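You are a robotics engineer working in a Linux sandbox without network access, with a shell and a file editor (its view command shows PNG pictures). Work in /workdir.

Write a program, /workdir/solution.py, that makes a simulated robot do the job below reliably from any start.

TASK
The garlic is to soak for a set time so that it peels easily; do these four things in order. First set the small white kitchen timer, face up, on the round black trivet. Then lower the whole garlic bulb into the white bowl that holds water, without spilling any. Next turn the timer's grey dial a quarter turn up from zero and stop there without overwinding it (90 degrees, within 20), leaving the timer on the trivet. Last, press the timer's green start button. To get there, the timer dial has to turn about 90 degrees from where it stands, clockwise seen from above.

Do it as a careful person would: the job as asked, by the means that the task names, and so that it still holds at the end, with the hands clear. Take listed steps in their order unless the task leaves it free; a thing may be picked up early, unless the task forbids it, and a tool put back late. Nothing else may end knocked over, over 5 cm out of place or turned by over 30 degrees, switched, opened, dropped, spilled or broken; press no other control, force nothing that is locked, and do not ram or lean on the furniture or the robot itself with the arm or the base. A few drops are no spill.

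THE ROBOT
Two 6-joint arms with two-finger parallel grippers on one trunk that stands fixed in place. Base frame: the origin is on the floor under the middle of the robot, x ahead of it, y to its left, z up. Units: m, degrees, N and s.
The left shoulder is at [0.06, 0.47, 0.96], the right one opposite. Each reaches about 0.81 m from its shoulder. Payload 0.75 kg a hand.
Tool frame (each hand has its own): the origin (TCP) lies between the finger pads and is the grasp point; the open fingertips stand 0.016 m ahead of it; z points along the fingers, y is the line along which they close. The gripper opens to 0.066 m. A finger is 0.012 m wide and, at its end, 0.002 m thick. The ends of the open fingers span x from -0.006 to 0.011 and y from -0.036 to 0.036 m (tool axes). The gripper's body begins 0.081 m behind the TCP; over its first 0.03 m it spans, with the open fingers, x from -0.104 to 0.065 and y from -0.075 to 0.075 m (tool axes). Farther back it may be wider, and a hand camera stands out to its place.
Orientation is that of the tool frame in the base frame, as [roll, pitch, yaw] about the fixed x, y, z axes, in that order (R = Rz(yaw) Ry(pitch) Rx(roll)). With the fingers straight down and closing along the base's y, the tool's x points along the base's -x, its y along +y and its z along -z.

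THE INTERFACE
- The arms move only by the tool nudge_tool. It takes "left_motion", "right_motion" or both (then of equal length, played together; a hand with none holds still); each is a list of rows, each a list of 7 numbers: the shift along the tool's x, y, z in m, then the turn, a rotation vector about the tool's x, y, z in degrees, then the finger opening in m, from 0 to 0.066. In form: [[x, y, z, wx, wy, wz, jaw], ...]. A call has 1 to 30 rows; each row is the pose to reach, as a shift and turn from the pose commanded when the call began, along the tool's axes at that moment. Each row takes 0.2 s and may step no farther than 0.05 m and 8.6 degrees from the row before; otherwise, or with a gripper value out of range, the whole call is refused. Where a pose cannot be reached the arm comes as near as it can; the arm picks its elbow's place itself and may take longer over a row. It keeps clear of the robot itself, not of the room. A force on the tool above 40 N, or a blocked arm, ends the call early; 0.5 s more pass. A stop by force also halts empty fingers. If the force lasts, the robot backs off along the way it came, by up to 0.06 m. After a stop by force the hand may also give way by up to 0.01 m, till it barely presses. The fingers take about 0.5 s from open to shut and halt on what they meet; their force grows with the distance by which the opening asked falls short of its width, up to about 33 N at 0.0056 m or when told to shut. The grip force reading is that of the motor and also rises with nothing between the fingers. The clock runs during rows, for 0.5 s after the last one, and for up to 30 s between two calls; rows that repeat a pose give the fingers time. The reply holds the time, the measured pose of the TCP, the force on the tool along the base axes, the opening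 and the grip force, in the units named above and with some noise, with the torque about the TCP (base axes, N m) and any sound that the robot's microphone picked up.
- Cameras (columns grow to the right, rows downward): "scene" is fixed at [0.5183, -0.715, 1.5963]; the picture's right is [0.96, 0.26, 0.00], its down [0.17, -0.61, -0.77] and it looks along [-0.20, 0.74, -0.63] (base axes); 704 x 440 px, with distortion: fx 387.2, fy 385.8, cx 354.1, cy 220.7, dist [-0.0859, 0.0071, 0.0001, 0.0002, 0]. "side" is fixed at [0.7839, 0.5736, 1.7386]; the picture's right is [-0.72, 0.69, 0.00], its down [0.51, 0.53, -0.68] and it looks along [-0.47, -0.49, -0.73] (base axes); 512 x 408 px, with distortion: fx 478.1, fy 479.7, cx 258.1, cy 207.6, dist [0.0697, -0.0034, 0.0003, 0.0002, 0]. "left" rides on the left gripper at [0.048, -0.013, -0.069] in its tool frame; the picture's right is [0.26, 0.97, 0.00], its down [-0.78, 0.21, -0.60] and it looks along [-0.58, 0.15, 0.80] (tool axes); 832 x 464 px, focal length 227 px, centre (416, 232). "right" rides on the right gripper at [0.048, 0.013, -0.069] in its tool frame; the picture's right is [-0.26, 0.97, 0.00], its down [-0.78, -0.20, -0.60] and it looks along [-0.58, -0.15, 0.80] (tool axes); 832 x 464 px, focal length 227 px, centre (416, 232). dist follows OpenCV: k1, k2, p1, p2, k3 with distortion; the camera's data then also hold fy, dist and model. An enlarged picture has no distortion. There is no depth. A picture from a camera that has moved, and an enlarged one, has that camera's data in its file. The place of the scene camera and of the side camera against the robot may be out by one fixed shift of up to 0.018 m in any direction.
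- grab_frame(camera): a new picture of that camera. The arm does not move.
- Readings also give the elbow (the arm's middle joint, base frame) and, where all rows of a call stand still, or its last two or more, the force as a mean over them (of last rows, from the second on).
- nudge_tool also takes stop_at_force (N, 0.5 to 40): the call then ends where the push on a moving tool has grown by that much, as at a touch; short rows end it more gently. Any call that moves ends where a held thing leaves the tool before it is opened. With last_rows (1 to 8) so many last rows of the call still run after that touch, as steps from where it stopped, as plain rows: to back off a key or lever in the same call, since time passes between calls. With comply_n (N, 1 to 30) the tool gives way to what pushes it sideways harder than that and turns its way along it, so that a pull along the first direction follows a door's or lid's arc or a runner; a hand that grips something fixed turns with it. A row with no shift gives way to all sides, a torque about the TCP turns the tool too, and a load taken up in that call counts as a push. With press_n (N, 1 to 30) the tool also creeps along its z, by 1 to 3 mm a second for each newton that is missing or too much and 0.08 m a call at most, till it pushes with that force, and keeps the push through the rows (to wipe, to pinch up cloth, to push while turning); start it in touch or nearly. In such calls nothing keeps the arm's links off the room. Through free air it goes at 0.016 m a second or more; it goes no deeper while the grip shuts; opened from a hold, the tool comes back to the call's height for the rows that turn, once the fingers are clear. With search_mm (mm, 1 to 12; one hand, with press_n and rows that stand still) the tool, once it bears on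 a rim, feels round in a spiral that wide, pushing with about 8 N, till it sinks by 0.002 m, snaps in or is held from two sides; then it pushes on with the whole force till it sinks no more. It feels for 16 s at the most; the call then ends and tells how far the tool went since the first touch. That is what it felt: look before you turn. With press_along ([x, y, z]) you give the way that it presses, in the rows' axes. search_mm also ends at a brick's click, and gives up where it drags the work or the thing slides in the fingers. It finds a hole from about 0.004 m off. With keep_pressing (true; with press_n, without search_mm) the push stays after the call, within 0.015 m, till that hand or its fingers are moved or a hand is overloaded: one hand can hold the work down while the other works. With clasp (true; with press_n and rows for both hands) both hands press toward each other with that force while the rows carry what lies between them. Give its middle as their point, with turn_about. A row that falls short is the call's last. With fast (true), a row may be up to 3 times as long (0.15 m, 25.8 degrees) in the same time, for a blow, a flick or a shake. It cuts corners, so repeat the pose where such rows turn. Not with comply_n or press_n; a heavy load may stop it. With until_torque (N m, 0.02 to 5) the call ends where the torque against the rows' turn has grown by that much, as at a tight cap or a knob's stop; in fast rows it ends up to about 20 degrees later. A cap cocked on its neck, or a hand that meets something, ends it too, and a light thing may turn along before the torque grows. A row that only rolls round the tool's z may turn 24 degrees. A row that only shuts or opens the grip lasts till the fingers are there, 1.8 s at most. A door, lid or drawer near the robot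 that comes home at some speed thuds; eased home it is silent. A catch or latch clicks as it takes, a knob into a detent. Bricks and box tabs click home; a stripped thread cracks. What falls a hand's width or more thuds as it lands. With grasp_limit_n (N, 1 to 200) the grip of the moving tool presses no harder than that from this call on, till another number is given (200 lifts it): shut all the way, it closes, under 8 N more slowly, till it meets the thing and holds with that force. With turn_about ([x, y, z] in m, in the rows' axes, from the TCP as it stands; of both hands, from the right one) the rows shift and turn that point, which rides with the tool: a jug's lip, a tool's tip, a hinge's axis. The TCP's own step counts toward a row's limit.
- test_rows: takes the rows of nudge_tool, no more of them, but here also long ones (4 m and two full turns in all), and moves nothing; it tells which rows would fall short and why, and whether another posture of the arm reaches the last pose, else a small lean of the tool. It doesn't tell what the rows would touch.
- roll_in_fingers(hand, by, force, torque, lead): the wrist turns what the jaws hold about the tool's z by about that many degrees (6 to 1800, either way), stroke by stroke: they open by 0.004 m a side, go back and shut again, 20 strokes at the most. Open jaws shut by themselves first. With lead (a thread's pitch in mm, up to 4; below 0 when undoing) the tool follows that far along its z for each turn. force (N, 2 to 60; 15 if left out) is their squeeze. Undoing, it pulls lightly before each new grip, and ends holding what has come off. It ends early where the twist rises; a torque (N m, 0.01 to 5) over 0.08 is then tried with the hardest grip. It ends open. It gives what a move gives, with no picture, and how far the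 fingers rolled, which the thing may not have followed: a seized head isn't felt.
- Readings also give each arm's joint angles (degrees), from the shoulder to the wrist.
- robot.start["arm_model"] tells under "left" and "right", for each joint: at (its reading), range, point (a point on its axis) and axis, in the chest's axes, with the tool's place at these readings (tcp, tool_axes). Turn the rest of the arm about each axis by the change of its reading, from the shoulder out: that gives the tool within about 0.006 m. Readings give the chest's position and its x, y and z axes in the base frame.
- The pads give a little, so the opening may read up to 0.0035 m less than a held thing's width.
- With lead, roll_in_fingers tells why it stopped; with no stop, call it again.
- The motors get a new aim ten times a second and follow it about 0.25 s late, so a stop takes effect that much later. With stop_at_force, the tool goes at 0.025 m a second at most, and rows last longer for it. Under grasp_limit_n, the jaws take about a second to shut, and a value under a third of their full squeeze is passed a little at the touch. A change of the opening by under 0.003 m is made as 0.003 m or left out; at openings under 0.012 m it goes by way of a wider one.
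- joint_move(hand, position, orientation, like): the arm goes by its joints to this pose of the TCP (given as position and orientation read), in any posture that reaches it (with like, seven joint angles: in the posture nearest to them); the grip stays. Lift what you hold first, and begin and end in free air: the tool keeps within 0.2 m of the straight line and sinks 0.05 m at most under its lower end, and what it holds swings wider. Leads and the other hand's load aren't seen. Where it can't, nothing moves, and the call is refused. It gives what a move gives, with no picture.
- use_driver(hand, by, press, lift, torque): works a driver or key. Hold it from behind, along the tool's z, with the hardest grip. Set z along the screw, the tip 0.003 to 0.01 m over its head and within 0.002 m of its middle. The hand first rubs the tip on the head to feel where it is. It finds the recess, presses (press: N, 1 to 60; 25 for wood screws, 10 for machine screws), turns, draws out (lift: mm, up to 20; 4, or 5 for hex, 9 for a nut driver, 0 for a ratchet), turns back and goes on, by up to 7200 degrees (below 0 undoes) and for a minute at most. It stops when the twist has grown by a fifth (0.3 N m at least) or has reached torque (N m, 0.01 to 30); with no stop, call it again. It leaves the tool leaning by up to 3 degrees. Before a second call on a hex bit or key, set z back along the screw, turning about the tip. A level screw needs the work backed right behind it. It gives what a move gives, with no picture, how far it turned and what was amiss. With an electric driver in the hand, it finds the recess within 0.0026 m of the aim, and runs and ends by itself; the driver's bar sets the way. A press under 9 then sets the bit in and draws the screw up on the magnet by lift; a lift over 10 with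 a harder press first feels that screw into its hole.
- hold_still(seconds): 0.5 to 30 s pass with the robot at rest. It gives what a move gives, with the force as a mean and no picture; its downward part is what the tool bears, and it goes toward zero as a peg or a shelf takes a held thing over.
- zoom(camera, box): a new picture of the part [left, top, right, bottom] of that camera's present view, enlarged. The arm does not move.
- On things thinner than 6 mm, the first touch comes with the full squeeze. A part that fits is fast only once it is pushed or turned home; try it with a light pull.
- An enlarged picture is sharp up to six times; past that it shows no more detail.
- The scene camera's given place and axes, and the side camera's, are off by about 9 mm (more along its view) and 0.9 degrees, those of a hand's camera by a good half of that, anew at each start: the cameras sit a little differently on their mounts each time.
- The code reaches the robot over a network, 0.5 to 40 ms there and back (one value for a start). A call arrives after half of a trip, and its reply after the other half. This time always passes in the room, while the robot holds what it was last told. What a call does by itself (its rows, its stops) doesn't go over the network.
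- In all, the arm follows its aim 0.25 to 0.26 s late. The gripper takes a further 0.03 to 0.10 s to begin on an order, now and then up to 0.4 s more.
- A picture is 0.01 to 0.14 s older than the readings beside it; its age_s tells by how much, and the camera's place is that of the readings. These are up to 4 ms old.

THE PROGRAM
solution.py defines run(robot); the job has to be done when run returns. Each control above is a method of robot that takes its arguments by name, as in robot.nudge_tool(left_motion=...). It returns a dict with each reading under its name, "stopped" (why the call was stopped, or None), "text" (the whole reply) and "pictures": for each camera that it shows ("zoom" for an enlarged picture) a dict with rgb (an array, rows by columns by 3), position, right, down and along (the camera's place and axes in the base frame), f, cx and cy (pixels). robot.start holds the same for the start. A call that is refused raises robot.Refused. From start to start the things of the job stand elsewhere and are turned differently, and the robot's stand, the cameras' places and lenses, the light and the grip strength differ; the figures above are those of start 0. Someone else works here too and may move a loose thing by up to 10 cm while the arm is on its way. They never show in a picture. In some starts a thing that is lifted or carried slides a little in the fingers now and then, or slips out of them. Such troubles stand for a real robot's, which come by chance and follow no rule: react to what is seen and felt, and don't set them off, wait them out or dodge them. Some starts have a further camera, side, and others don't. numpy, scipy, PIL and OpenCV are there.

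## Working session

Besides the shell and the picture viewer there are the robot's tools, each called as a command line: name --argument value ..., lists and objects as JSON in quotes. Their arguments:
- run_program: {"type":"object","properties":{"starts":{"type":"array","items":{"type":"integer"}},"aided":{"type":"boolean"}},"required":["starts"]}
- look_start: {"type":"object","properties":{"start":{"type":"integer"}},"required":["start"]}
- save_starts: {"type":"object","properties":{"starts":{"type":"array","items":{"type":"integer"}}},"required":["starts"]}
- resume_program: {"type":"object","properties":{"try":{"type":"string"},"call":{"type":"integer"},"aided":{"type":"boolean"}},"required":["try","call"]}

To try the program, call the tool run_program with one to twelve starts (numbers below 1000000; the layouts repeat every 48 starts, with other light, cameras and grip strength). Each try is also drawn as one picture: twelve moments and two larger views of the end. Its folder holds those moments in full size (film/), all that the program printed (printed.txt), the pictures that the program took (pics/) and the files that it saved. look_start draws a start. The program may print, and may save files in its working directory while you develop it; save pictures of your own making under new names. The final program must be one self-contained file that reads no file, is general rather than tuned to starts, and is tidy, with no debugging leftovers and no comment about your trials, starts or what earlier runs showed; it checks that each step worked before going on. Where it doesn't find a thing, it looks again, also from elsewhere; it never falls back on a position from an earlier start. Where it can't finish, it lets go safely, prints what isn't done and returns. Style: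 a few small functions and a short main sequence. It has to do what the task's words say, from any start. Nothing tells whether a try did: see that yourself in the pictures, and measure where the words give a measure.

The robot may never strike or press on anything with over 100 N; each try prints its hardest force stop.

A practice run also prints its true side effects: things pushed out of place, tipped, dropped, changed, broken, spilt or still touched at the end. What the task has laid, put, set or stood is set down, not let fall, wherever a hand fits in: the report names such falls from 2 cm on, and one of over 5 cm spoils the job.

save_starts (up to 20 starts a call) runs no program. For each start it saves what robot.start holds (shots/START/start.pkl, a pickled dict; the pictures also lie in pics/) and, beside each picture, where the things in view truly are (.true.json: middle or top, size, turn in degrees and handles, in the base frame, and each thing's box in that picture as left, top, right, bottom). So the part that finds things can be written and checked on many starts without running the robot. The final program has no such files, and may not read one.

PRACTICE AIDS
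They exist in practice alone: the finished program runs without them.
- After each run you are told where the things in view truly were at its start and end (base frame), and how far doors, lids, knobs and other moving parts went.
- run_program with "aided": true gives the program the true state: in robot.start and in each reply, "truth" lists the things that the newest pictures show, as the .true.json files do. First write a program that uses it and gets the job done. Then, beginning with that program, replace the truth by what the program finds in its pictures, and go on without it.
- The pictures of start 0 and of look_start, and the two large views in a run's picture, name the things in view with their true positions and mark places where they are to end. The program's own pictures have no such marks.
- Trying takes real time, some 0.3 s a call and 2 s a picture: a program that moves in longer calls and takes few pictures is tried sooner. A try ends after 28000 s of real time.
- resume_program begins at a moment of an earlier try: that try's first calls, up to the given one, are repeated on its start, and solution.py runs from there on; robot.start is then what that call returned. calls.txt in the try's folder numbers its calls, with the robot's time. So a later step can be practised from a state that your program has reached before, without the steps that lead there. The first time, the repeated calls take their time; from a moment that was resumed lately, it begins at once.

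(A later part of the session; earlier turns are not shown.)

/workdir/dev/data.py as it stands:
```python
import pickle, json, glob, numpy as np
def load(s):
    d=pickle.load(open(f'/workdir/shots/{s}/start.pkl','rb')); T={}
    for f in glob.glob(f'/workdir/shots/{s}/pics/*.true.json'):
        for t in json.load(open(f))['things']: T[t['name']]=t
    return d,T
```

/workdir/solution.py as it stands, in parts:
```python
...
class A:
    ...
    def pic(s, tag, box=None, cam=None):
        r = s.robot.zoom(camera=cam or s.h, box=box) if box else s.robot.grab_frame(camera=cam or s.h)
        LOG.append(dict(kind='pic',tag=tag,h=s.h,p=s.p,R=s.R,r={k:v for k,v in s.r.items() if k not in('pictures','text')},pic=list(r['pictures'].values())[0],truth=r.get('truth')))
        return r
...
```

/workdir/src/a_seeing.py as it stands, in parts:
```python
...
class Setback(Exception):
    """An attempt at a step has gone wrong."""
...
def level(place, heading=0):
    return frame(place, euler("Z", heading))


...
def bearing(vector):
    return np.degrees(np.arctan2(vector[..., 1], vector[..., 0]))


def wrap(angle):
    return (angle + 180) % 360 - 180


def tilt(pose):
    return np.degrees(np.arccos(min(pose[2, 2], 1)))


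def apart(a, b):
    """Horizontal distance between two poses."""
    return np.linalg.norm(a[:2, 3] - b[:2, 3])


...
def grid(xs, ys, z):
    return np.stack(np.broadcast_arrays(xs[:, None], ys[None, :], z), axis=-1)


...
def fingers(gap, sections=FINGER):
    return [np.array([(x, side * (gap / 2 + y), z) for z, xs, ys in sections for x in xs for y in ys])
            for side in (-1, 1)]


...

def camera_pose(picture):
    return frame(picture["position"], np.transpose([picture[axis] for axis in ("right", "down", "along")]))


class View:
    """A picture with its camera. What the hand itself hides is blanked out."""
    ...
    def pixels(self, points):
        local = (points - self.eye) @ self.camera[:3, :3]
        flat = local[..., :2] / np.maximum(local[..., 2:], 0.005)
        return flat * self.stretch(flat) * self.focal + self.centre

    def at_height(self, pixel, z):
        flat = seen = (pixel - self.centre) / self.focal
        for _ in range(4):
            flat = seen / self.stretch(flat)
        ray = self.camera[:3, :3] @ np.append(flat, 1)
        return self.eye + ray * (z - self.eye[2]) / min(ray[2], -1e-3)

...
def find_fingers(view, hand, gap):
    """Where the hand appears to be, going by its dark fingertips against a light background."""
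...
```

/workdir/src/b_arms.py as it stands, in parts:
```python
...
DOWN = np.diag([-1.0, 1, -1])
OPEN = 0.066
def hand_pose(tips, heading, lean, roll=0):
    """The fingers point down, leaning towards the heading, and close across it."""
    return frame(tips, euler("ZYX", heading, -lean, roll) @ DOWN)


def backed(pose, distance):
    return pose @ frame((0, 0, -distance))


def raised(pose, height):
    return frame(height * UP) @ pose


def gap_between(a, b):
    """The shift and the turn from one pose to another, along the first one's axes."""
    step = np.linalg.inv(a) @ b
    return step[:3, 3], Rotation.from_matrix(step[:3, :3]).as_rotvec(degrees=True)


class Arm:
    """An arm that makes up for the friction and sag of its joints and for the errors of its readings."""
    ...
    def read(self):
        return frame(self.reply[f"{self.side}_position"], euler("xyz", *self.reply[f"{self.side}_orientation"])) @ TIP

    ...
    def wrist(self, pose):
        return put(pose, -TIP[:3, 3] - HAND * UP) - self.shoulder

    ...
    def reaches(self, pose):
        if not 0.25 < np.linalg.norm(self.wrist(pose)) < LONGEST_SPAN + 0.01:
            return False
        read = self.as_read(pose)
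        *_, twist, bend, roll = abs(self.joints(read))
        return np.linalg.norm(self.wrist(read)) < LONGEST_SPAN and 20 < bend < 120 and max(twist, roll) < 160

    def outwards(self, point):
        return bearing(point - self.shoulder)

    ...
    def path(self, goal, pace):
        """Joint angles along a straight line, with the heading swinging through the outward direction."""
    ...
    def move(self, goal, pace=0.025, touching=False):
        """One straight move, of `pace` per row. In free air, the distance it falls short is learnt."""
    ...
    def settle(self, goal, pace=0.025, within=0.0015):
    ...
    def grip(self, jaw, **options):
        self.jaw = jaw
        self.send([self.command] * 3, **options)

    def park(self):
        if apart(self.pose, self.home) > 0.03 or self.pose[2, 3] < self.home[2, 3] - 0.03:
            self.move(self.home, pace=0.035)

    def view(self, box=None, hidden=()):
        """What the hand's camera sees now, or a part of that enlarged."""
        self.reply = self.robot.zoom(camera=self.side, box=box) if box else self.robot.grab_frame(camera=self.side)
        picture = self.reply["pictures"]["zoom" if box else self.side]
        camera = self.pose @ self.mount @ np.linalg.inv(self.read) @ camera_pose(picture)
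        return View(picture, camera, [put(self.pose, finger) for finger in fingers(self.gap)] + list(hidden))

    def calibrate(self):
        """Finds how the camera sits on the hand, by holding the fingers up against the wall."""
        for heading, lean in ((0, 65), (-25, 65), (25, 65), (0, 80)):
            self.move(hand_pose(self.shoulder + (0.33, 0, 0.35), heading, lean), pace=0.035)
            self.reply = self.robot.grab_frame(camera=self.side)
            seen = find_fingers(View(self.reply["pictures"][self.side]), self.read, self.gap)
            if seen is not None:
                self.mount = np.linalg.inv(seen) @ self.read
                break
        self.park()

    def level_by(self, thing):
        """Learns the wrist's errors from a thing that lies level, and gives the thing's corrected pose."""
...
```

```bash
cd /workdir; cat > src/c_job.py <<'EOF'


# ---------------------------------------------------------------- finding and approaching

# For each thing: its finder, the height of its frame, and the radius and top that the hands keep clear of.
THINGS = {"timer": (find_timer, COUNTER + TIMER_HEIGHT, 0.059, 0.017), "trivet": (find_trivet, TRIVET_TOP, 0.09, 0),
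          "garlic": (find_garlic, GARLIC_MIDDLE, 0.028, 0.031), "bowl": (find_bowl, BOWL_RIM, 0.075, 0)}
BODY = np.vstack([grid(np.linspace(-0.108, 0.062, 7), np.linspace(-0.075, 0.075, 7), -0.097).reshape(-1, 3),
                  grid(np.array([-0.02, 0.02]), np.array([-0.06, 0.06]), -0.05).reshape(-1, 3), [(0.058, 0, -0.08)]])
LEANS = range(0, 56, 4)
APPROACH = (0.06, 0.022)


def awkwardness(arm, pose):
    """How far a pose is from an upright hand that faces outwards on a bent arm."""
    swing = wrap(bearing(pose[:3, 1]) - 90 - arm.outwards(pose[:3, 3]))
    stretch = max(np.linalg.norm(arm.wrist(pose)) - 0.57, 0)
    return np.degrees(np.arccos(min(-pose[2, 2], 1))) + (swing / 20) ** 2 + 500 * stretch


class Kitchen:
    """The robot's two arms, and where it last saw each thing."""

    def __init__(self, robot):
        self.robot, self.places, self.started = robot, {}, False
        self.arms = [Arm(robot, side) for side in ("left", "right")]
        self.cameras = [camera for camera in ("scene", "side") if camera in robot.start["pictures"]]
        for name in THINGS:
            for camera in self.cameras:
                if name not in self.places:
                    self.spot(View(robot.start["pictures"][camera]), name)

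    def spot(self, view, name):
        """Looks for a thing from afar, where its height tells its distance better than its size does."""
        finder, height = THINGS[name][:2]
        pose = finder(view)
        if pose is not None:
            self.places[name] = level(view.at_height(view.pixels(pose[:3, 3]), height), bearing(pose[:3, 0]))
        return pose is not None

    def search(self, name):
        """Notes one likely place after another: the last known, those in the fixed cameras, those seen from above."""
        yield name in self.places
        for arm in self.arms:
            arm.park()
        for camera in self.cameras:
            yield self.spot(View(self.robot.grab_frame(camera=camera)["pictures"][camera]), name)
        for arm in self.arms:
            for heading in -np.sign(arm.shoulder[1]) * np.array([45, 20, -5]):
                self.take(arm).move(hand_pose(put(level(arm.shoulder, heading), np.array([0.37, 0, 0.26])), heading, 8))
                yield self.spot(arm.view(), name)

    def look(self, arm, name, view=None):
        """Looks for a thing near its last place with a hand's camera; gives how far off that place it is."""
        before = self.places[name]
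        pose = THINGS[name][0](view or arm.view(), before)
        if pose is None:
            return np.inf
        self.places[name] = arm.level_by(pose) if name == "timer" else pose
        return apart(pose, before)

    def locate(self, name):
        """Brings a hand's camera over a thing and finds it exactly; gives that arm."""
        for _ in filter(None, self.search(name)):
            for _ in range(3):
                place = self.places[name][:3, 3]
                arm, poses = self.choose((arm, [backed(hand_pose(place, arm.outwards(place), lean), 0.11)])
                                         for arm in self.arms for lean in LEANS if lean >= 16)
                self.take(arm).move(poses[0])
                off = self.look(arm, name)
                if off < 0.025:
                    return arm
                if off == np.inf:
                    break
        self.places.pop(name, None)
        raise Setback(f"the {name} can't be found")

    def clear(self, pose):
        body = put(pose, BODY)
        for name, place in self.places.items():
            radius, top = THINGS[name][2:]
            offset = body - place[:3, 3]
            if ((np.linalg.norm(offset[:, :2], axis=1) < radius + 0.015) & (offset[:, 2] < top + 0.005)).any():
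                return False
        return body[:, 2].min() > COUNTER + 0.015

    def choose(self, plans):
        """The least awkward feasible one of these plans, each an arm and its poses, with an optional added cost."""
        plans = [(np.mean([awkwardness(arm, pose) for pose in poses]) + sum(cost), arm, poses)
                 for arm, poses, *cost in plans]
        for cost, arm, poses in sorted(plans, key=lambda plan: plan[0]):
            if all(arm.reaches(pose) and self.clear(pose) for pose in poses):
                return arm, poses
        raise Setback("no hand can reach there")

    def take(self, arm):
        """Gets the other arm out of this one's way."""
        for other in self.arms:
            if other is not arm:
                other.park()
        return arm

    def approach(self, arm, name, goal, jaw):
        """Homes in along the fingers on a pose that goes with a thing, looking at the thing on the way."""
        on_thing = np.linalg.inv(self.places[name]) @ goal
        for distance in APPROACH:
            self.take(arm).settle(backed(self.places[name] @ on_thing, distance), within=distance / 10)
            if self.look(arm, name) > distance / 3 + 0.005:
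                raise Setback(f"the {name} is not where it was")
        arm.grip(jaw)
        arm.settle(self.places[name] @ on_thing, pace=0.01)
        return arm.pose
EOF
cat > src/d_steps.py <<'EOF'


# ---------------------------------------------------------------- the four steps

RIDGE_WIDTHS = (0.007, 0.03)  # taken by its sides, or by its ends
QUARTER_TURN = 90


def ridge_grip(timer, angle, quarter, lean):
    """The pose that holds the ridge of a dial wound to this angle, from one of its four sides."""
    height = DISC_TOP + 0.002 + 0.005 * np.sin(np.radians(lean))
    return timer @ hand_pose(DIAL + height * UP, 90 * (quarter + 1) - angle, lean)


def take_ridge(kitchen, arm, goal, angle):
    """Shuts the fingers on the dial's ridge, and gives the pose in which they hold it."""
    ridge = (kitchen.places["timer"] @ level(DIAL, -angle))[:3, 1]
    width = RIDGE_WIDTHS[abs(ridge @ goal[:3, 1]) > 0.7]
    pose = kitchen.approach(arm, "timer", goal, width + 0.016)
    arm.grip(0, grasp_limit_n=200)
    if not width - 0.0045 < arm.gap < width + 0.003:
        raise Setback("the fingers have missed the dial")
    return pose


def winding_plans(kitchen, timer, angle):
    for arm in kitchen.arms:
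        for quarter in range(4):
            for lean in LEANS:
                poses = [ridge_grip(timer, a, quarter, lean) for a in np.linspace(angle, QUARTER_TURN, 3)]
                yield arm, poses + [backed(poses[0], APPROACH[0])], 30 * (quarter % 2)


def carrying_plans(kitchen, timer, angle, trivet):
    """Ways to carry the timer by its dial, and to set it down at a heading at which the dial can be wound."""
    for heading in range(0, 360, 15):
        goal = level(trivet[:3, 3] * (1, 1, 0) + (0, 0, TRIVET_TOP + TIMER_HEIGHT), heading)
        try:
            winder, poses = kitchen.choose(winding_plans(kitchen, goal, angle))
            cost = awkwardness(winder, poses[0]) + awkwardness(winder, poses[2])
        except Setback:
            cost = 400
        for arm in kitchen.arms:
            for quarter in range(4):
                for lean in LEANS:
                    poses = [ridge_grip(place, angle, quarter, lean) for place in (timer, goal)]
                    above = [raised(pose, TRIVET_TOP + 0.04 - place[2, 3]) for pose, place in zip(poses, (timer, goal))]
                    yield arm, poses + above + [backed(poses[0], APPROACH[0])], cost / 2 + 30 * (quarter % 2)
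EOF
cat > dev/build.py <<'EOF'
import sys
parts=['a_seeing','b_arms','c_job','d_steps']
s=''.join(open(f'/workdir/src/{p}.py').read() for p in parts)
if 'dev' in sys.argv: s+=open('/workdir/src/z_dev.py').read()
open(sys.argv[1],'w').write(s)
EOF
python3 dev/build.py dev/sol.py
cat > dev/t7.py <<'EOF'
import sys,time; sys.path.insert(0,'dev')
from data import load
import sol; from sol import *
sol.DBG=[]
class R: pass
def desc(arm,p):
    h,l,r=Rotation.from_matrix(p[:3,:3]@DOWN).as_euler('ZYX',degrees=True)
    return f"({wrap(h-arm.outwards(p[:3,3])):.0f},{-l:.0f},r{np.hypot(*(p[:2,3]-arm.shoulder[:2])):.2f},s{np.linalg.norm(arm.wrist(p)):.3f})"
for s in range(36):
    d,T=load(s); r=R(); r.start=dict(d,pictures={}); k=Kitchen(r)
    for n,m in(('timer','kitchen timer'),('trivet','trivet'),('garlic','garlic bulb'),('bowl','cereal bowl')):
        k.places[n]=level([*T[m]['centre'][:2],THINGS[n][1]],T[m]['yaw'] if n=='timer' else 0)
    t=time.time(); tm=k.places['timer']
    try:
        arm,P=k.choose(carrying_plans(k,tm,0,k.places['trivet']))
        out=f"{arm.side} {'END' if abs(tm[:3,1]@P[0][:3,1])>.7 else ''} {desc(arm,P[0])} {desc(arm,P[1])}"
        tm=k.places['timer']=P[1]@np.linalg.inv(P[0])@tm
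        arm,P=k.choose(winding_plans(k,tm,0))
        out+=f" | {arm.side} {'END' if abs(tm[:3,1]@P[0][:3,1])>.7 else ''} {desc(arm,P[0])} {desc(arm,P[2])}"
    except Setback as e: out+=' FAIL'
    print(s,out,round(time.time()-t,1)); out=''
EOF
python3 dev/t7.py
```

```text
0 right  (4,8,r0.39,s0.419) (36,8,r0.56,s0.580) | right  (36,12,r0.56,s0.568) (-54,12,r0.56,s0.577) 0.7
1 right  (-42,44,r0.47,s0.404) (-13,44,r0.71,s0.589) | left  (87,-0,r0.50,s0.549) (-3,-0,r0.50,s0.552) 0.6
2 right  (88,12,r0.42,s0.464) (-18,12,r0.58,s0.588) | left  (103,-0,r0.49,s0.541) (13,-0,r0.49,s0.545) 0.5
3 right  (-40,24,r0.43,s0.411) (-33,24,r0.61,s0.584) | right END (57,36,r0.61,s0.586) (-33,36,r0.61,s0.548) 0.7
4 right  (-53,-0,r0.45,s0.497) (26,-0,r0.51,s0.562) | right  (26,-0,r0.51,s0.562) (-64,-0,r0.51,s0.560) 0.6
5 right  (-43,40,r0.61,s0.540) (45,40,r0.65,s0.589) | right  (45,40,r0.65,s0.589) (-45,40,r0.65,s0.589) 0.6
6 right  (60,44,r0.63,s0.586) (-38,44,r0.66,s0.581) | right END (52,52,r0.66,s0.594) (-38,52,r0.66,s0.562) 0.6
7 right  (19,12,r0.38,s0.396) (6,12,r0.58,s0.586) | left END (24,20,r0.58,s0.557) (-66,20,r0.58,s0.594) 0.7
8 right  (-10,-0,r0.48,s0.526) (-136,-0,r0.53,s0.576) | right  (44,4,r0.53,s0.571) (-46,4,r0.53,s0.571) 0.7
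9 right  (42,-0,r0.50,s0.544) (-124,-0,r0.54,s0.578) | right  (56,8,r0.54,s0.566) (-34,8,r0.54,s0.559) 0.7
10 right  (-19,48,r0.58,s0.459) (47,48,r0.66,s0.585) | right  (47,44,r0.66,s0.594) (-43,44,r0.66,s0.586) 0.6
11 right  (45,20,r0.45,s0.444) (38,20,r0.60,s0.585) | right  (38,24,r0.60,s0.574) (-52,24,r0.60,s0.589) 0.6
12 right  (0,-0,r0.48,s0.525) (-121,-0,r0.54,s0.581) | right  (59,8,r0.54,s0.570) (-31,8,r0.54,s0.561) 0.7
13 right  (57,-0,r0.42,s0.473) (-57,-0,r0.54,s0.581) | right END (33,4,r0.54,s0.571) (-57,4,r0.54,s0.574) 0.6
14 right  (13,20,r0.49,s0.465) (-51,20,r0.59,s0.588) | left  (52,32,r0.61,s0.581) (-38,32,r0.61,s0.560) 0.7
15 right  (93,28,r0.44,s0.494) (4,28,r0.64,s0.579) | left END (19,8,r0.54,s0.564) (-71,8,r0.54,s0.580) 0.7
16 right  (-47,28,r0.46,s0.442) (4,28,r0.64,s0.579) | left END (19,8,r0.54,s0.564) (-71,8,r0.54,s0.580) 0.6
17 right  (-54,40,r0.47,s0.438) (-18,40,r0.68,s0.579) | left  (92,-0,r0.46,s0.511) (2,-0,r0.46,s0.514) 0.6
18 right  (82,8,r0.48,s0.522) (27,8,r0.57,s0.587) | right  (27,12,r0.57,s0.574) (-63,12,r0.57,s0.591) 0.7
19 right  (14,-0,r0.41,s0.463) (38,-0,r0.54,s0.584) | right  (38,4,r0.54,s0.573) (-52,4,r0.54,s0.575) 0.7
20 right  (-54,-0,r0.42,s0.466) (29,-0,r0.53,s0.578) | right  (29,4,r0.53,s0.566) (-61,4,r0.53,s0.570) 0.7
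21 right  (13,8,r0.44,s0.458) (32,8,r0.56,s0.583) | right  (32,12,r0.56,s0.570) (-58,12,r0.56,s0.583) 0.7
22 right  (-34,16,r0.47,s0.468) (-45,16,r0.58,s0.582) | right END (45,20,r0.58,s0.571) (-45,20,r0.58,s0.572) 0.7
23 right  (-23,-0,r0.43,s0.481) (27,-0,r0.53,s0.575) | right  (27,4,r0.53,s0.563) (-63,4,r0.53,s0.568) 0.5
24 right  (65,-0,r0.42,s0.467) (18,-0,r0.52,s0.570) | right  (18,-0,r0.52,s0.570) (-72,-0,r0.52,s0.568) 0.5
25 right  (-1,24,r0.57,s0.521) (-30,24,r0.61,s0.578) | right END (60,40,r0.61,s0.583) (-30,40,r0.61,s0.529) 0.7
26 right  (72,-0,r0.41,s0.460) (33,-0,r0.52,s0.567) | right  (33,-0,r0.52,s0.567) (-57,-0,r0.52,s0.566) 0.6
27 right  (70,20,r0.38,s0.413) (8,20,r0.62,s0.590) | left END (20,32,r0.59,s0.525) (-70,32,r0.59,s0.596) 0.7
28 right  (-22,12,r0.56,s0.561) (38,12,r0.57,s0.585) | right  (38,16,r0.57,s0.574) (-52,16,r0.57,s0.584) 0.6
29 right  (43,-0,r0.37,s0.426) (32,-0,r0.53,s0.576) | right  (32,4,r0.53,s0.564) (-58,4,r0.53,s0.568) 0.6
30 right  (105,32,r0.41,s0.481) (41,32,r0.63,s0.584) | right  (41,36,r0.63,s0.573) (-49,36,r0.63,s0.585) 0.7
31 right  (66,28,r0.48,s0.485) (46,28,r0.61,s0.586) | right  (46,28,r0.61,s0.586) (-44,28,r0.61,s0.583) 0.6
32 right  (-43,28,r0.52,s0.486) (32,28,r0.63,s0.584) | right  (32,40,r0.63,s0.548) (-58,40,r0.63,s0.595) 0.6
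33 right  (63,40,r0.56,s0.534) (-41,40,r0.66,s0.587) | right END (49,44,r0.66,s0.595) (-41,44,r0.66,s0.577) 0.6
34 right  (-104,16,r0.51,s0.562) (29,16,r0.59,s0.586) | right  (29,24,r0.59,s0.560) (-61,24,r0.59,s0.594) 0.7
35 right  (117,-0,r0.42,s0.470) (31,-0,r0.53,s0.582) | right  (31,4,r0.53,s0.570) (-59,4,r0.53,s0.574) 0.6
```

```bash
cd /workdir; cat >> src/d_steps.py <<'EOF'


def timer_on_trivet(kitchen):
    kitchen.locate("trivet")
    kitchen.locate("timer")
    timer, trivet = kitchen.places["timer"], kitchen.places["trivet"]
    return apart(timer, trivet) < 0.028 and tilt(timer) < 5


def read_dial(kitchen):
    """How far the dial is wound, from an enlarged picture."""
    for _ in range(2):
        arm = kitchen.locate("timer")
        corners = arm.last_view.pixels(put(kitchen.places["timer"], 1.3 * CASE))
        view = arm.view(box=np.r_[corners.min(axis=0), corners.max(axis=0)].clip(0, (832, 464) * 2).astype(int).tolist())
        angle = dial_angle(view, kitchen.places["timer"]) if kitchen.look(arm, "timer", view) < 0.01 else None
        if angle is not None:
            return angle
    raise Setback("the dial can't be read")


def carry_timer(kitchen):
    angle = read_dial(kitchen)
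    arm, (pick, place, *_) = kitchen.choose(carrying_plans(kitchen, kitchen.places["timer"], angle, kitchen.places["trivet"]))
    pick = take_ridge(kitchen, arm, pick, angle)
    width = arm.gap
    in_hand = np.linalg.inv(pick) @ kitchen.places["timer"]
    arm.move(raised(pick, place[2, 3] - pick[2, 3] + 0.018), pace=0.008)
    kitchen.look(arm, "timer")
    arm.settle(raised(place, 0.018), pace=0.015, within=0.004)
    kitchen.places["timer"] = arm.pose @ in_hand
    kitchen.look(arm, "timer")
    arm.settle(raised(place, 0.008), pace=0.005, within=0.003)
    arm.move(raised(place, -0.003), pace=0.004, touching=True)
    arm.grip(width + 0.018)
    kitchen.places["timer"] = arm.pose @ in_hand
    arm.move(backed(arm.pose, 0.05), pace=0.012)
    arm.grip(OPEN)


def garlic_in_bowl(kitchen):
    kitchen.locate("bowl")
    return kitchen.soaked


def carry_garlic(kitchen):
    kitchen.locate("garlic")
    garlic, bowl = kitchen.places["garlic"], kitchen.places["bowl"]

    def over_bowl(arm, height):
        place = np.append(kitchen.places["bowl"][:2, 3], height + GARLIC_MIDDLE - COUNTER)
        return backed(hand_pose(place, arm.outwards(place), 18), -0.011)

    def plans():
        for arm in kitchen.arms:
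            for swing in range(-60, 61, 20):
                for lean in LEANS:
                    pick = backed(hand_pose(garlic[:3, 3], arm.outwards(garlic[:3, 3]) + swing, lean), -0.011)
                    yield arm, [pick, backed(pick, 0.085), raised(pick, 0.085), over_bowl(arm, BOWL_RIM + 0.018)], abs(lean - 18)

    arm, (pick, *_) = kitchen.choose(plans())
    pick = kitchen.approach(arm, "garlic", pick, OPEN)
    arm.grip(0, grasp_limit_n=18)
    if arm.gap < 0.04:
        raise Setback("the fingers have missed the garlic")
    arm.move(raised(pick, 0.085), pace=0.012)
    arm.settle(over_bowl(arm, BOWL_RIM + 0.018), pace=0.015, within=0.004)
    kitchen.look(arm, "bowl")
    arm.settle(over_bowl(arm, BOWL_RIM), pace=0.01, within=0.004)
    arm.settle(over_bowl(arm, BOWL_FLOOR + 0.012), pace=0.006, within=0.003)
    arm.move(over_bowl(arm, BOWL_FLOOR + 0.001), pace=0.004, touching=True)
    arm.grip(OPEN)
    arm.move(backed(arm.pose, 0.09), pace=0.01)
    kitchen.soaked = True
    del kitchen.places["garlic"]


def dial_wound(kitchen):
    return abs(read_dial(kitchen) - QUARTER_TURN) < 8


def wind_dial(kitchen):
    angle = read_dial(kitchen)
    arm, (start, *_) = kitchen.choose(winding_plans(kitchen, kitchen.places["timer"], angle))
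    start = take_ridge(kitchen, arm, start, angle)
    width = arm.gap
    axis = level(put(kitchen.places["timer"], DIAL))
    arm.move(raised(start, -0.005), touching=True)
    arm.move(raised(axis @ level((0, 0, 0), angle - QUARTER_TURN) @ np.linalg.inv(axis) @ start, -0.005), pace=0.015, touching=True)
    arm.grip(width + 0.018)
    arm.move(backed(arm.pose, 0.05), pace=0.012)
    arm.grip(OPEN)


def started(kitchen):
    return kitchen.started


def press_start(kitchen):
    kitchen.locate("timer")
    timer = kitchen.places["timer"]
    button = put(timer, BUTTON)
    arm, (above, *_) = kitchen.choose((arm, [hand_pose(button + 0.006 * UP, arm.outwards(button) + swing, lean)])
                                      for arm in kitchen.arms for swing in range(-60, 61, 20) for lean in LEANS)
    above = kitchen.approach(arm, "timer", above, 0)
    for depth in (0.012, 0.018, 0.024, 0.03):
        arm.move(raised(above, -depth), pace=0.004, touching=True)
        print(arm.reply["text"])
    arm.move(backed(above, 0.05), pace=0.012)
    arm.grip(OPEN)
    kitchen.started = True
    read_dial(kitchen)


STEPS = [("set the timer on the trivet", timer_on_trivet, carry_timer),
         ("lower the garlic into the water", garlic_in_bowl, carry_garlic),
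         ("wind the dial a quarter turn", dial_wound, wind_dial),
         ("press the start button", started, press_start)]


def complete(kitchen, is_done, action):
    for _ in range(4):
        try:
            if is_done(kitchen):
                return True
            action(kitchen)
        except Setback as setback:
            print(f"Trying again: {setback}.")
            for arm in kitchen.arms:
                if arm.pose[2, 3] < 1.05:
                    arm.grip(OPEN)
                    arm.move(backed(arm.pose, 0.05), pace=0.012)
    return False


def run(robot):
    kitchen = Kitchen(robot)
    kitchen.soaked = False
    for arm in kitchen.arms:
        arm.calibrate()
    for number, (_, is_done, action) in enumerate(STEPS):
        if not complete(kitchen, is_done, action):
            print("Not done:", "; ".join(name for name, *_ in STEPS[number:]))
            break
    for arm in kitchen.arms:
        arm.park()
EOF
python3 - <<'EOF'
s=open('/workdir/src/b_arms.py').read()
s=s.replace('''        return View(picture, camera, [put(self.pose, finger) for finger in fingers(self.gap)] + list(hidden))
''','''        self.last_view = View(picture, camera, [put(self.pose, finger) for finger in fingers(self.gap)] + list(hidden))
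        return self.last_view
''')
open('/workdir/src/b_arms.py','w').write(s)
EOF
cat > src/z_dev.py <<'EOF'


# ================= dev tail
import pickle, traceback, warnings, re
np.set_printoptions(precision=1, suppress=True, linewidth=200)
DBG, LOG, TRUTH = [], [], {}
NAMES = {"timer": "kitchen timer", "trivet": "trivet", "garlic": "garlic bulb", "bowl": "cereal bowl"}
class Spy:
    def __init__(s, robot):
        s.robot, s.start, s.n = robot, robot.start, 0
        s.note(robot.start)
    def note(s, r):
        for t in r.get("truth") or []: TRUTH[t["name"]] = t
    def __getattr__(s, k):
        f = getattr(s.robot, k)
        if k == "Refused": return f
        def call(**kw):
            r = f(**kw); s.n += 1; s.note(r)
            extra = [l for l in r["text"].split("\n") if re.search("sound|hear|click|beep|thud|microph|stopp|short|reach", l)]
            if extra or r["stopped"]: print("   !!", s.n, r["stopped"], extra)
            return r
        return call
_move, _look, _grip, _view, _dial, _run, _choose, _spot = Arm.move, Kitchen.look, Arm.grip, Arm.view, dial_angle, run, Kitchen.choose, Kitchen.spot
def desc(arm, p):
    h, l, r = Rotation.from_matrix(p[:3, :3] @ DOWN).as_euler("ZYX", degrees=True)
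    return f"{(p[:3,3]*1000).round().astype(int)} sw{wrap(h-arm.outwards(p[:3,3])):.0f} ln{-l:.0f}"
def move(s, goal, *a, **k):
    try: _move(s, goal, *a, **k)
    finally:
        print(f"{s.robot.n:3d} {s.side[0]} move {desc(s, goal)} err {(s.pose-goal)[:3,3]*1000} {np.linalg.norm(gap_between(s.pose, goal)[1]):.1f} F {np.array(s.reply[s.side+'_contact_force']).round()} gap {s.gap*1000:.1f}", "touch" if k.get("touching") else "")
def grip(s, jaw, **k):
    _grip(s, jaw, **k); print(f"{s.robot.n:3d} {s.side[0]} grip {jaw*1000:.0f} -> {s.gap*1000:.1f} {s.reply[s.side+'_finger_force']}N")
def terr(k, name):
    p, t = k.places[name], TRUTH.get(NAMES[name])
    out = f"{(p[:3,3]*1000).round().astype(int)} tilt {tilt(p):.1f}"
    if name == "timer": out += f" yaw {bearing(p[:3,0]):.0f}"
    if t: out += f" true-err {(p[:2,3]-t['centre'][:2])*1000}" + (f" {wrap(bearing(p[:3,0])-t['yaw']):.1f}" if name == "timer" else "")
    return out
def look(k, arm, name, *a, **kw):
    DBG.clear(); off = _look(k, arm, name, *a, **kw)
    print(f"{k.robot.n:3d} {arm.side[0]} look {name} off {off*1000:.1f} {terr(k, name)}", f"wr {arm.wrist_error}" if name == "timer" else np.round(DBG, 2).tolist())
    LOG[-1].update(name=name, off=off, place=k.places[name]); return off
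def spot(k, view, name):
    ok = _spot(k, view, name); print("spot", name, ok and terr(k, name)); return ok
def view(s, *a, **k):
    v = _view(s, *a, **k); pic = dict(list(s.reply["pictures"].values())[0])
    pic["rgb"] = cv2.imencode(".png", pic["rgb"])[1]
    LOG.append(dict(n=s.robot.n, side=s.side, pic=pic, camera=v.camera, pose=s.pose, gap=s.gap, truth=dict(TRUTH), places=dict(KITCHEN[0].places))); return v
def dial_angle(v, t):
    a = _dial(v, t); print("    dial", a if a is None else round(a, 1), {k: x for k, x in TRUTH.get("timer dial", {}).items() if k in ("now", "yaw")}); return a
KITCHEN = []
_init = Kitchen.__init__
def init(k, robot): KITCHEN.append(k); _init(k, robot)
Arm.move, Kitchen.look, Arm.grip, Arm.view, Kitchen.spot, Kitchen.__init__ = move, look, grip, view, spot, init
import sys, io
def run(robot):
    out, sys.stdout = sys.stdout, open("trace.txt", "w")
    try: _run(Spy(robot))
    except Exception: print(traceback.format_exc())
    sys.stdout.close(); sys.stdout = out
    print("\n".join(l.rstrip() for l in open("trace.txt") if re.match("Try|Not|Trace|\\w*Error|   !!", l))[:1200])
    pickle.dump(LOG, open("log.pkl", "wb"))
EOF
python3 dev/build.py solution.py dev; python3 -c "import solution"
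```

```text
(no output)
```

run_program --starts '[0]' --aided true

```text
start 0: the program ran to its end; ended at 3 s after 2 calls; force stops 0; side effects: none; picture: runs/007_start0/film.png
truly, at the start (base frame, m): kitchen timer middle [0.45, -0.337, 0.931], turned -65.0 degrees; trivet middle [0.508, -0.102, 0.929], turned 77.0 degrees; garlic bulb middle [0.507, 0.116, 0.946], turned 103.0 degrees; cereal bowl middle [0.519, 0.36, 0.954], turned -153.0 degrees; timer dial middle [0.428, -0.332, 0.948], turned to 0.0 degrees (shut 0.0, open 300.0); timer start button middle [0.441, -0.364, 0.945], slid to -0.0 (shut 0.0, open 0.002); lid middle [0.705, 0.37, 1.187], turned -120.0 degrees; jar lid middle [0.705, 0.525, 1.02], turned -130.0 degrees; sunflower oil bottle middle [0.705, 0.37, 1.056], turned -120.0 degrees
truly, at the end (base frame, m): kitchen timer middle [0.45, -0.337, 0.931], turned -65.0 degrees; trivet middle [0.508, -0.102, 0.929], turned 77.0 degrees; garlic bulb middle [0.507, 0.116, 0.946], turned 103.0 degrees; cereal bowl middle [0.519, 0.36, 0.954], turned -153.0 degrees; timer dial middle [0.428, -0.332, 0.948], turned to 0.0 degrees (shut 0.0, open 300.0); timer start button middle [0.441, -0.364, 0.945], slid to -0.0 (shut 0.0, open 0.002); lid middle [0.705, 0.37, 1.187], turned -120.0 degrees; jar lid middle [0.705, 0.525, 1.02], turned -130.0 degrees; sunflower oil bottle middle [0.705, 0.37, 1.056], turned -120.0 degrees
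truly, parts that move: timer dial turns from 0 (shut) to 300 (open) degrees: 0 at the start, 0 to 0 on the way, 0 at the end; timer start button slides from 0 (shut) to 2 (open) mm: -0 at the start, -0 to -0 on the way, -0 at the end
Traceback (most recent call last):
KeyError: 'left_position'
```

```bash
cd /workdir; cat runs/007_start0/trace.txt; cat runs/007_start0/calls.txt; python3 - <<'EOF'
import pickle
L=pickle.load(open('runs/006_start3/log.pkl','rb'))
for e in L[:3]: print(e['kind'],list(e['r']), e.get('pic',{}).keys())
EOF
```

```text
spot timer [ 454 -308  942] tilt 0.0 yaw -66 true-err [ 4.5 29.3] -0.9
spot trivet [512 -68 938] tilt 0.0 true-err [ 4. 34.]
spot garlic [513 158 940] tilt 0.0 true-err [ 6.3 42.1]
spot bowl [525 418 988] tilt 0.0 true-err [ 6.  58.1]
  1 l move [ 390  470 1310] sw0 ln65 err [ 2.1  0.1 -5. ] 0.9 F [ 8.  1. 12.] gap 66.1 
Traceback (most recent call last):
  File "solution.py", line 878, in run
    try: _run(Spy(robot))
         ~~~~^^^^^^^^^^^^
  File "solution.py", line 814, in run
    arm.calibrate()
    ~~~~~~~~~~~~~^^
  File "solution.py", line 497, in calibrate
    seen = find_fingers(View(self.reply["pictures"][self.side]), self.read, self.gap)
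                                                                 ^^^^^^^^^
  File "solution.py", line 375, in read
    return frame(self.reply[f"{self.side}_position"], euler("xyz", *self.reply[f"{self.side}_orientation"])) @ TIP
                 ~~~~~~~~~~^^^^^^^^^^^^^^^^^^^^^^^^^
KeyError: 'left_position'

1 3.3 s nudge_tool
2 3.4 s grab_frame
go ['stopped', 'time', 'left_position', 'left_orientation', 'left_contact_force', 'left_mean force', 'left_wrist_torque', 'left_finger_gap', 'left_finger_force', 'left_joint angles', 'left_elbow', 'right_position', 'right_orientation', 'right_contact_force', 'right_mean force', 'right_wrist_torque', 'right_finger_gap', 'right_finger_force', 'right_joint angles', 'right_elbow', "left joints allow a turn about the tool's z of", 'chest position', 'chest axes', 'truth'] dict_keys([])
go ['stopped', 'time', 'left_position', 'left_orientation', 'left_contact_force', 'left_mean force', 'left_wrist_torque', 'left_finger_gap', 'left_finger_force', 'left_joint angles', 'left_elbow', 'right_position', 'right_orientation', 'right_contact_force', 'right_mean force', 'right_wrist_torque', 'right_finger_gap', 'right_finger_force', 'right_joint angles', 'right_elbow', "left joints allow a turn about the tool's z of", 'chest position', 'chest axes', 'truth'] dict_keys([])
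pic ['stopped', 'time', 'left_position', 'left_orientation', 'left_contact_force', 'left_mean force', 'left_wrist_torque', 'left_finger_gap', 'left_finger_force', 'left_joint angles', 'left_elbow', 'right_position', 'right_orientation', 'right_contact_force', 'right_mean force', 'right_wrist_torque', 'right_finger_gap', 'right_finger_force', 'right_joint angles', 'right_elbow', "left joints allow a turn about the tool's z of", 'chest position', 'chest axes', 'truth'] dict_keys(['position', 'right', 'down', 'along', 'f', 'cx', 'cy', 'age_s', 'rgb'])
```

```bash
cd /workdir; python3 - <<'EOF'
s=open('/workdir/src/b_arms.py').read()
s=s.replace('''        self.reply = self.robot.zoom(camera=self.side, box=box) if box else self.robot.grab_frame(camera=self.side)
        picture = self.reply["pictures"]["zoom" if box else self.side]
''','''        picture = photo(self.robot, self.side, box)
''')
s=s.replace('''            self.reply = self.robot.grab_frame(camera=self.side)
            seen = find_fingers(View(self.reply["pictures"][self.side]), self.read, self.gap)
''','''            seen = find_fingers(View(photo(self.robot, self.side)), self.read, self.gap)
''')
open('/workdir/src/b_arms.py','w').write(s)
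s=open('/workdir/src/c_job.py').read()
s=s.replace('View(self.robot.grab_frame(camera=camera)["pictures"][camera])','View(photo(self.robot, camera))')
open('/workdir/src/c_job.py','w').write(s)
s=open('/workdir/src/a_seeing.py').read()
s=s.replace('''def camera_pose(picture):''','''def photo(robot, camera, box=None):
    if box:
        return robot.zoom(camera=camera, box=box)["pictures"]["zoom"]
    return robot.grab_frame(camera=camera)["pictures"][camera]


def camera_pose(picture):''')
open('/workdir/src/a_seeing.py','w').write(s)
s=open('/workdir/src/z_dev.py').read()
s=s.replace('pic = dict(list(s.reply["pictures"].values())[0])','pic = dict(list(s.robot.last["pictures"].values())[0])').replace("s.n += 1; s.note(r)","s.n += 1; s.note(r); s.last = r")
open('/workdir/src/z_dev.py','w').write(s)
EOF
python3 dev/build.py solution.py dev; python3 -c "import solution"
```

```text
(no output)
```

run_program --starts '[0]' --aided true

```text
start 0: the program ran to its end; ended at 21 s after 13 calls; force stops 0; side effects: none; picture: runs/008_start0/film.png
truly, at the start (base frame, m): kitchen timer middle [0.45, -0.337, 0.931], turned -65.0 degrees; trivet middle [0.508, -0.102, 0.929], turned 77.0 degrees; garlic bulb middle [0.507, 0.116, 0.946], turned 103.0 degrees; cereal bowl middle [0.519, 0.36, 0.954], turned -153.0 degrees; timer dial middle [0.428, -0.332, 0.948], turned to 0.0 degrees (shut 0.0, open 300.0); timer start button middle [0.441, -0.364, 0.945], slid to -0.0 (shut 0.0, open 0.002); lid middle [0.705, 0.37, 1.187], turned -120.0 degrees; jar lid middle [0.705, 0.525, 1.02], turned -130.0 degrees; sunflower oil bottle middle [0.705, 0.37, 1.056], turned -120.0 degrees
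truly, at the end (base frame, m): kitchen timer middle [0.45, -0.337, 0.931], turned -65.0 degrees; trivet middle [0.508, -0.102, 0.929], turned 77.0 degrees; garlic bulb middle [0.507, 0.116, 0.946], turned 103.0 degrees; cereal bowl middle [0.519, 0.36, 0.954], turned -153.0 degrees; timer dial middle [0.428, -0.332, 0.948], turned to 0.0 degrees (shut 0.0, open 300.0); timer start button middle [0.441, -0.364, 0.945], slid to -0.0 (shut 0.0, open 0.002); kitchen scale tare button middle [0.669, -0.645, 0.939], slid to -0.0 (shut 0.0, open 0.002); lid middle [0.705, 0.37, 1.187], turned -120.0 degrees; kitchen scale middle [0.755, -0.59, 0.929], turned -90.0 degrees; jar lid middle [0.705, 0.525, 1.02], turned -130.0 degrees; sunflower oil bottle middle [0.705, 0.37, 1.056], turned -120.0 degrees
truly, parts that move: timer dial turns from 0 (shut) to 300 (open) degrees: 0 at the start, 0 to 0 on the way, 0 at the end; timer start button slides from 0 (shut) to 2 (open) mm: -0 at the start, -0 to -0 on the way, -0 at the end; kitchen scale tare button slides from 0 (shut) to 2 (open) mm: -0 at the start, -0 to -0 on the way, -0 at the end
Traceback (most recent call last):
TypeError: tuple indices must be integers or slices, not numpy.bool
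```

```bash
cd /workdir; cat $(ls -d runs/*_start0 | tail -1)/trace.txt
```

```text
spot timer [ 454 -308  942] tilt 0.0 yaw -66 true-err [ 4.5 29.3] -0.9
spot trivet [512 -68 938] tilt 0.0 true-err [ 4. 34.]
spot garlic [513 158 940] tilt 0.0 true-err [ 6.3 42.1]
spot bowl [525 418 988] tilt 0.0 true-err [ 6.  58.1]
  1 l move [ 390  470 1310] sw0 ln65 err [ 2.5  0.7 -5.1] 0.8 F [ 8.  2. 12.] gap 66.1 
  3 l move [ 300  470 1180] sw0 ln-0 err [-0.1 -0.8  2.8] 1.0 F [ 1. -1.  4.] gap 66.1 
  4 r move [ 390 -470 1310] sw0 ln65 err [ 6.3 -3.8 -8.4] 1.5 F [ 8.  2. 14.] gap 66.1 
  6 r move [ 300 -470 1180] sw0 ln-0 err [ 0.9 -1.7  0.5] 0.6 F [ 0. -1.  5.] gap 66.1 
  7 r move [ 484  -93 1041] sw0 ln20 err [-6.4  5.6  3.4] 0.9 F [-21. -19. -12.] gap 66.1 
  8 r look trivet off 23.4 [504 -90 938] tilt 0.0 true-err [-4. 12.] [0.6700000166893005]
  9 r move [ 426 -319 1048] sw0 ln16 err [-2.9  3.7  1.8] 0.9 F [15.  8.  7.] gap 66.1 
 10 r look timer off 21.2 [ 448 -334  944] tilt 0.1 yaw -68 true-err [-1.9  3.4] -3.2 wr [-2.4  1.7 -0.6]
 11 r move [ 420 -344 1050] sw0 ln16 err [ 0.7 -0.4 -1.3] 0.3 F [15.  7.  7.] gap 66.1 
 12 r look timer off 1.9 [ 450 -335  945] tilt 0.1 yaw -68 true-err [-0.1  2.4] -3.1 wr [-2.5  1.7 -0.7]
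 13 r look timer off 0.5 [ 450 -335  944] tilt 0.1 yaw -68 true-err [0.3 2.4] -3.1 wr [-2.6  1.8 -0.7]
    dial -0.4 {'now': 0.0}
Traceback (most recent call last):
  File "solution.py", line 882, in run
    try: _run(Spy(robot))
         ~~~~^^^^^^^^^^^^
  File "solution.py", line 820, in run
    if not complete(kitchen, is_done, action):
           ~~~~~~~~^^^^^^^^^^^^^^^^^^^^^^^^^^
  File "solution.py", line 804, in complete
    action(kitchen)
    ~~~~~~^^^^^^^^^
  File "solution.py", line 703, in carry_timer
    pick = take_ridge(kitchen, arm, pick, angle)
  File "solution.py", line 648, in take_ridge
    width = RIDGE_WIDTHS[abs(ridge @ goal[:3, 1]) > 0.7]
            ~~~~~~~~~~~~^^^^^^^^^^^^^^^^^^^^^^^^^^^^^^^^
TypeError: tuple indices must be integers or slices, not numpy.bool
```

```bash
cd /workdir; sed -i 's/RIDGE_WIDTHS\[abs(ridge @ goal\[:3, 1\]) > 0.7\]/RIDGE_WIDTHS[round(abs(ridge @ goal[:3, 1]))]/' src/d_steps.py; wc -l src/*; python3 dev/build.py solution.py dev; python3 -c "import solution"
```

```text
  338 src/a_seeing.py
  180 src/b_arms.py
  112 src/c_job.py
  194 src/d_steps.py
   62 src/z_dev.py
  886 total
```

run_program --starts '[0]' --aided true

```text
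start 0: the program ran to its end; ended at 195 s after 159 calls; force stops 0; side effects: none; picture: runs/009_start0/film.png
truly, at the start (base frame, m): kitchen timer middle [0.45, -0.337, 0.931], turned -65.0 degrees; trivet middle [0.508, -0.102, 0.929], turned 77.0 degrees; garlic bulb middle [0.507, 0.116, 0.946], turned 103.0 degrees; cereal bowl middle [0.519, 0.36, 0.954], turned -153.0 degrees; timer dial middle [0.428, -0.332, 0.948], turned to 0.0 degrees (shut 0.0, open 300.0); timer start button middle [0.441, -0.364, 0.945], slid to -0.0 (shut 0.0, open 0.002); lid middle [0.705, 0.37, 1.187], turned -120.0 degrees; jar lid middle [0.705, 0.525, 1.02], turned -130.0 degrees; sunflower oil bottle middle [0.705, 0.37, 1.056], turned -120.0 degrees
truly, at the end (base frame, m): kitchen timer middle [0.503, -0.126, 0.949], turned -107.0 degrees; trivet middle [0.509, -0.101, 0.929], turned 77.0 degrees; garlic bulb middle [0.518, 0.354, 0.963], turned 128.0 degrees; cereal bowl middle [0.518, 0.359, 0.954], turned -153.0 degrees; timer dial middle [0.49, -0.107, 0.966], turned to 85.6 degrees (shut 0.0, open 300.0); timer start button middle [0.478, -0.14, 0.963], slid to -0.0 (shut 0.0, open 0.002); lid middle [0.705, 0.37, 1.187], turned -120.0 degrees; jar lid middle [0.705, 0.525, 1.02], turned -130.0 degrees
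truly, parts that move: timer dial turns from 0 (shut) to 300 (open) degrees: 0 at the start, 0 to 85.6 on the way, 85.6 at the end; timer start button slides from 0 (shut) to 2 (open) mm: -0 at the start, -0 to 2.5 on the way, -0 at the end; kitchen scale tare button slides from 0 (shut) to 2 (open) mm: -0 at the start, -0 to -0 on the way, -0 at the end; left pan cupboard door turns from 0 (shut) to 108 (open) degrees: 0 at the start, 0 to 0 on the way, 0 at the end
   !! 150 None ['heard: click']
```

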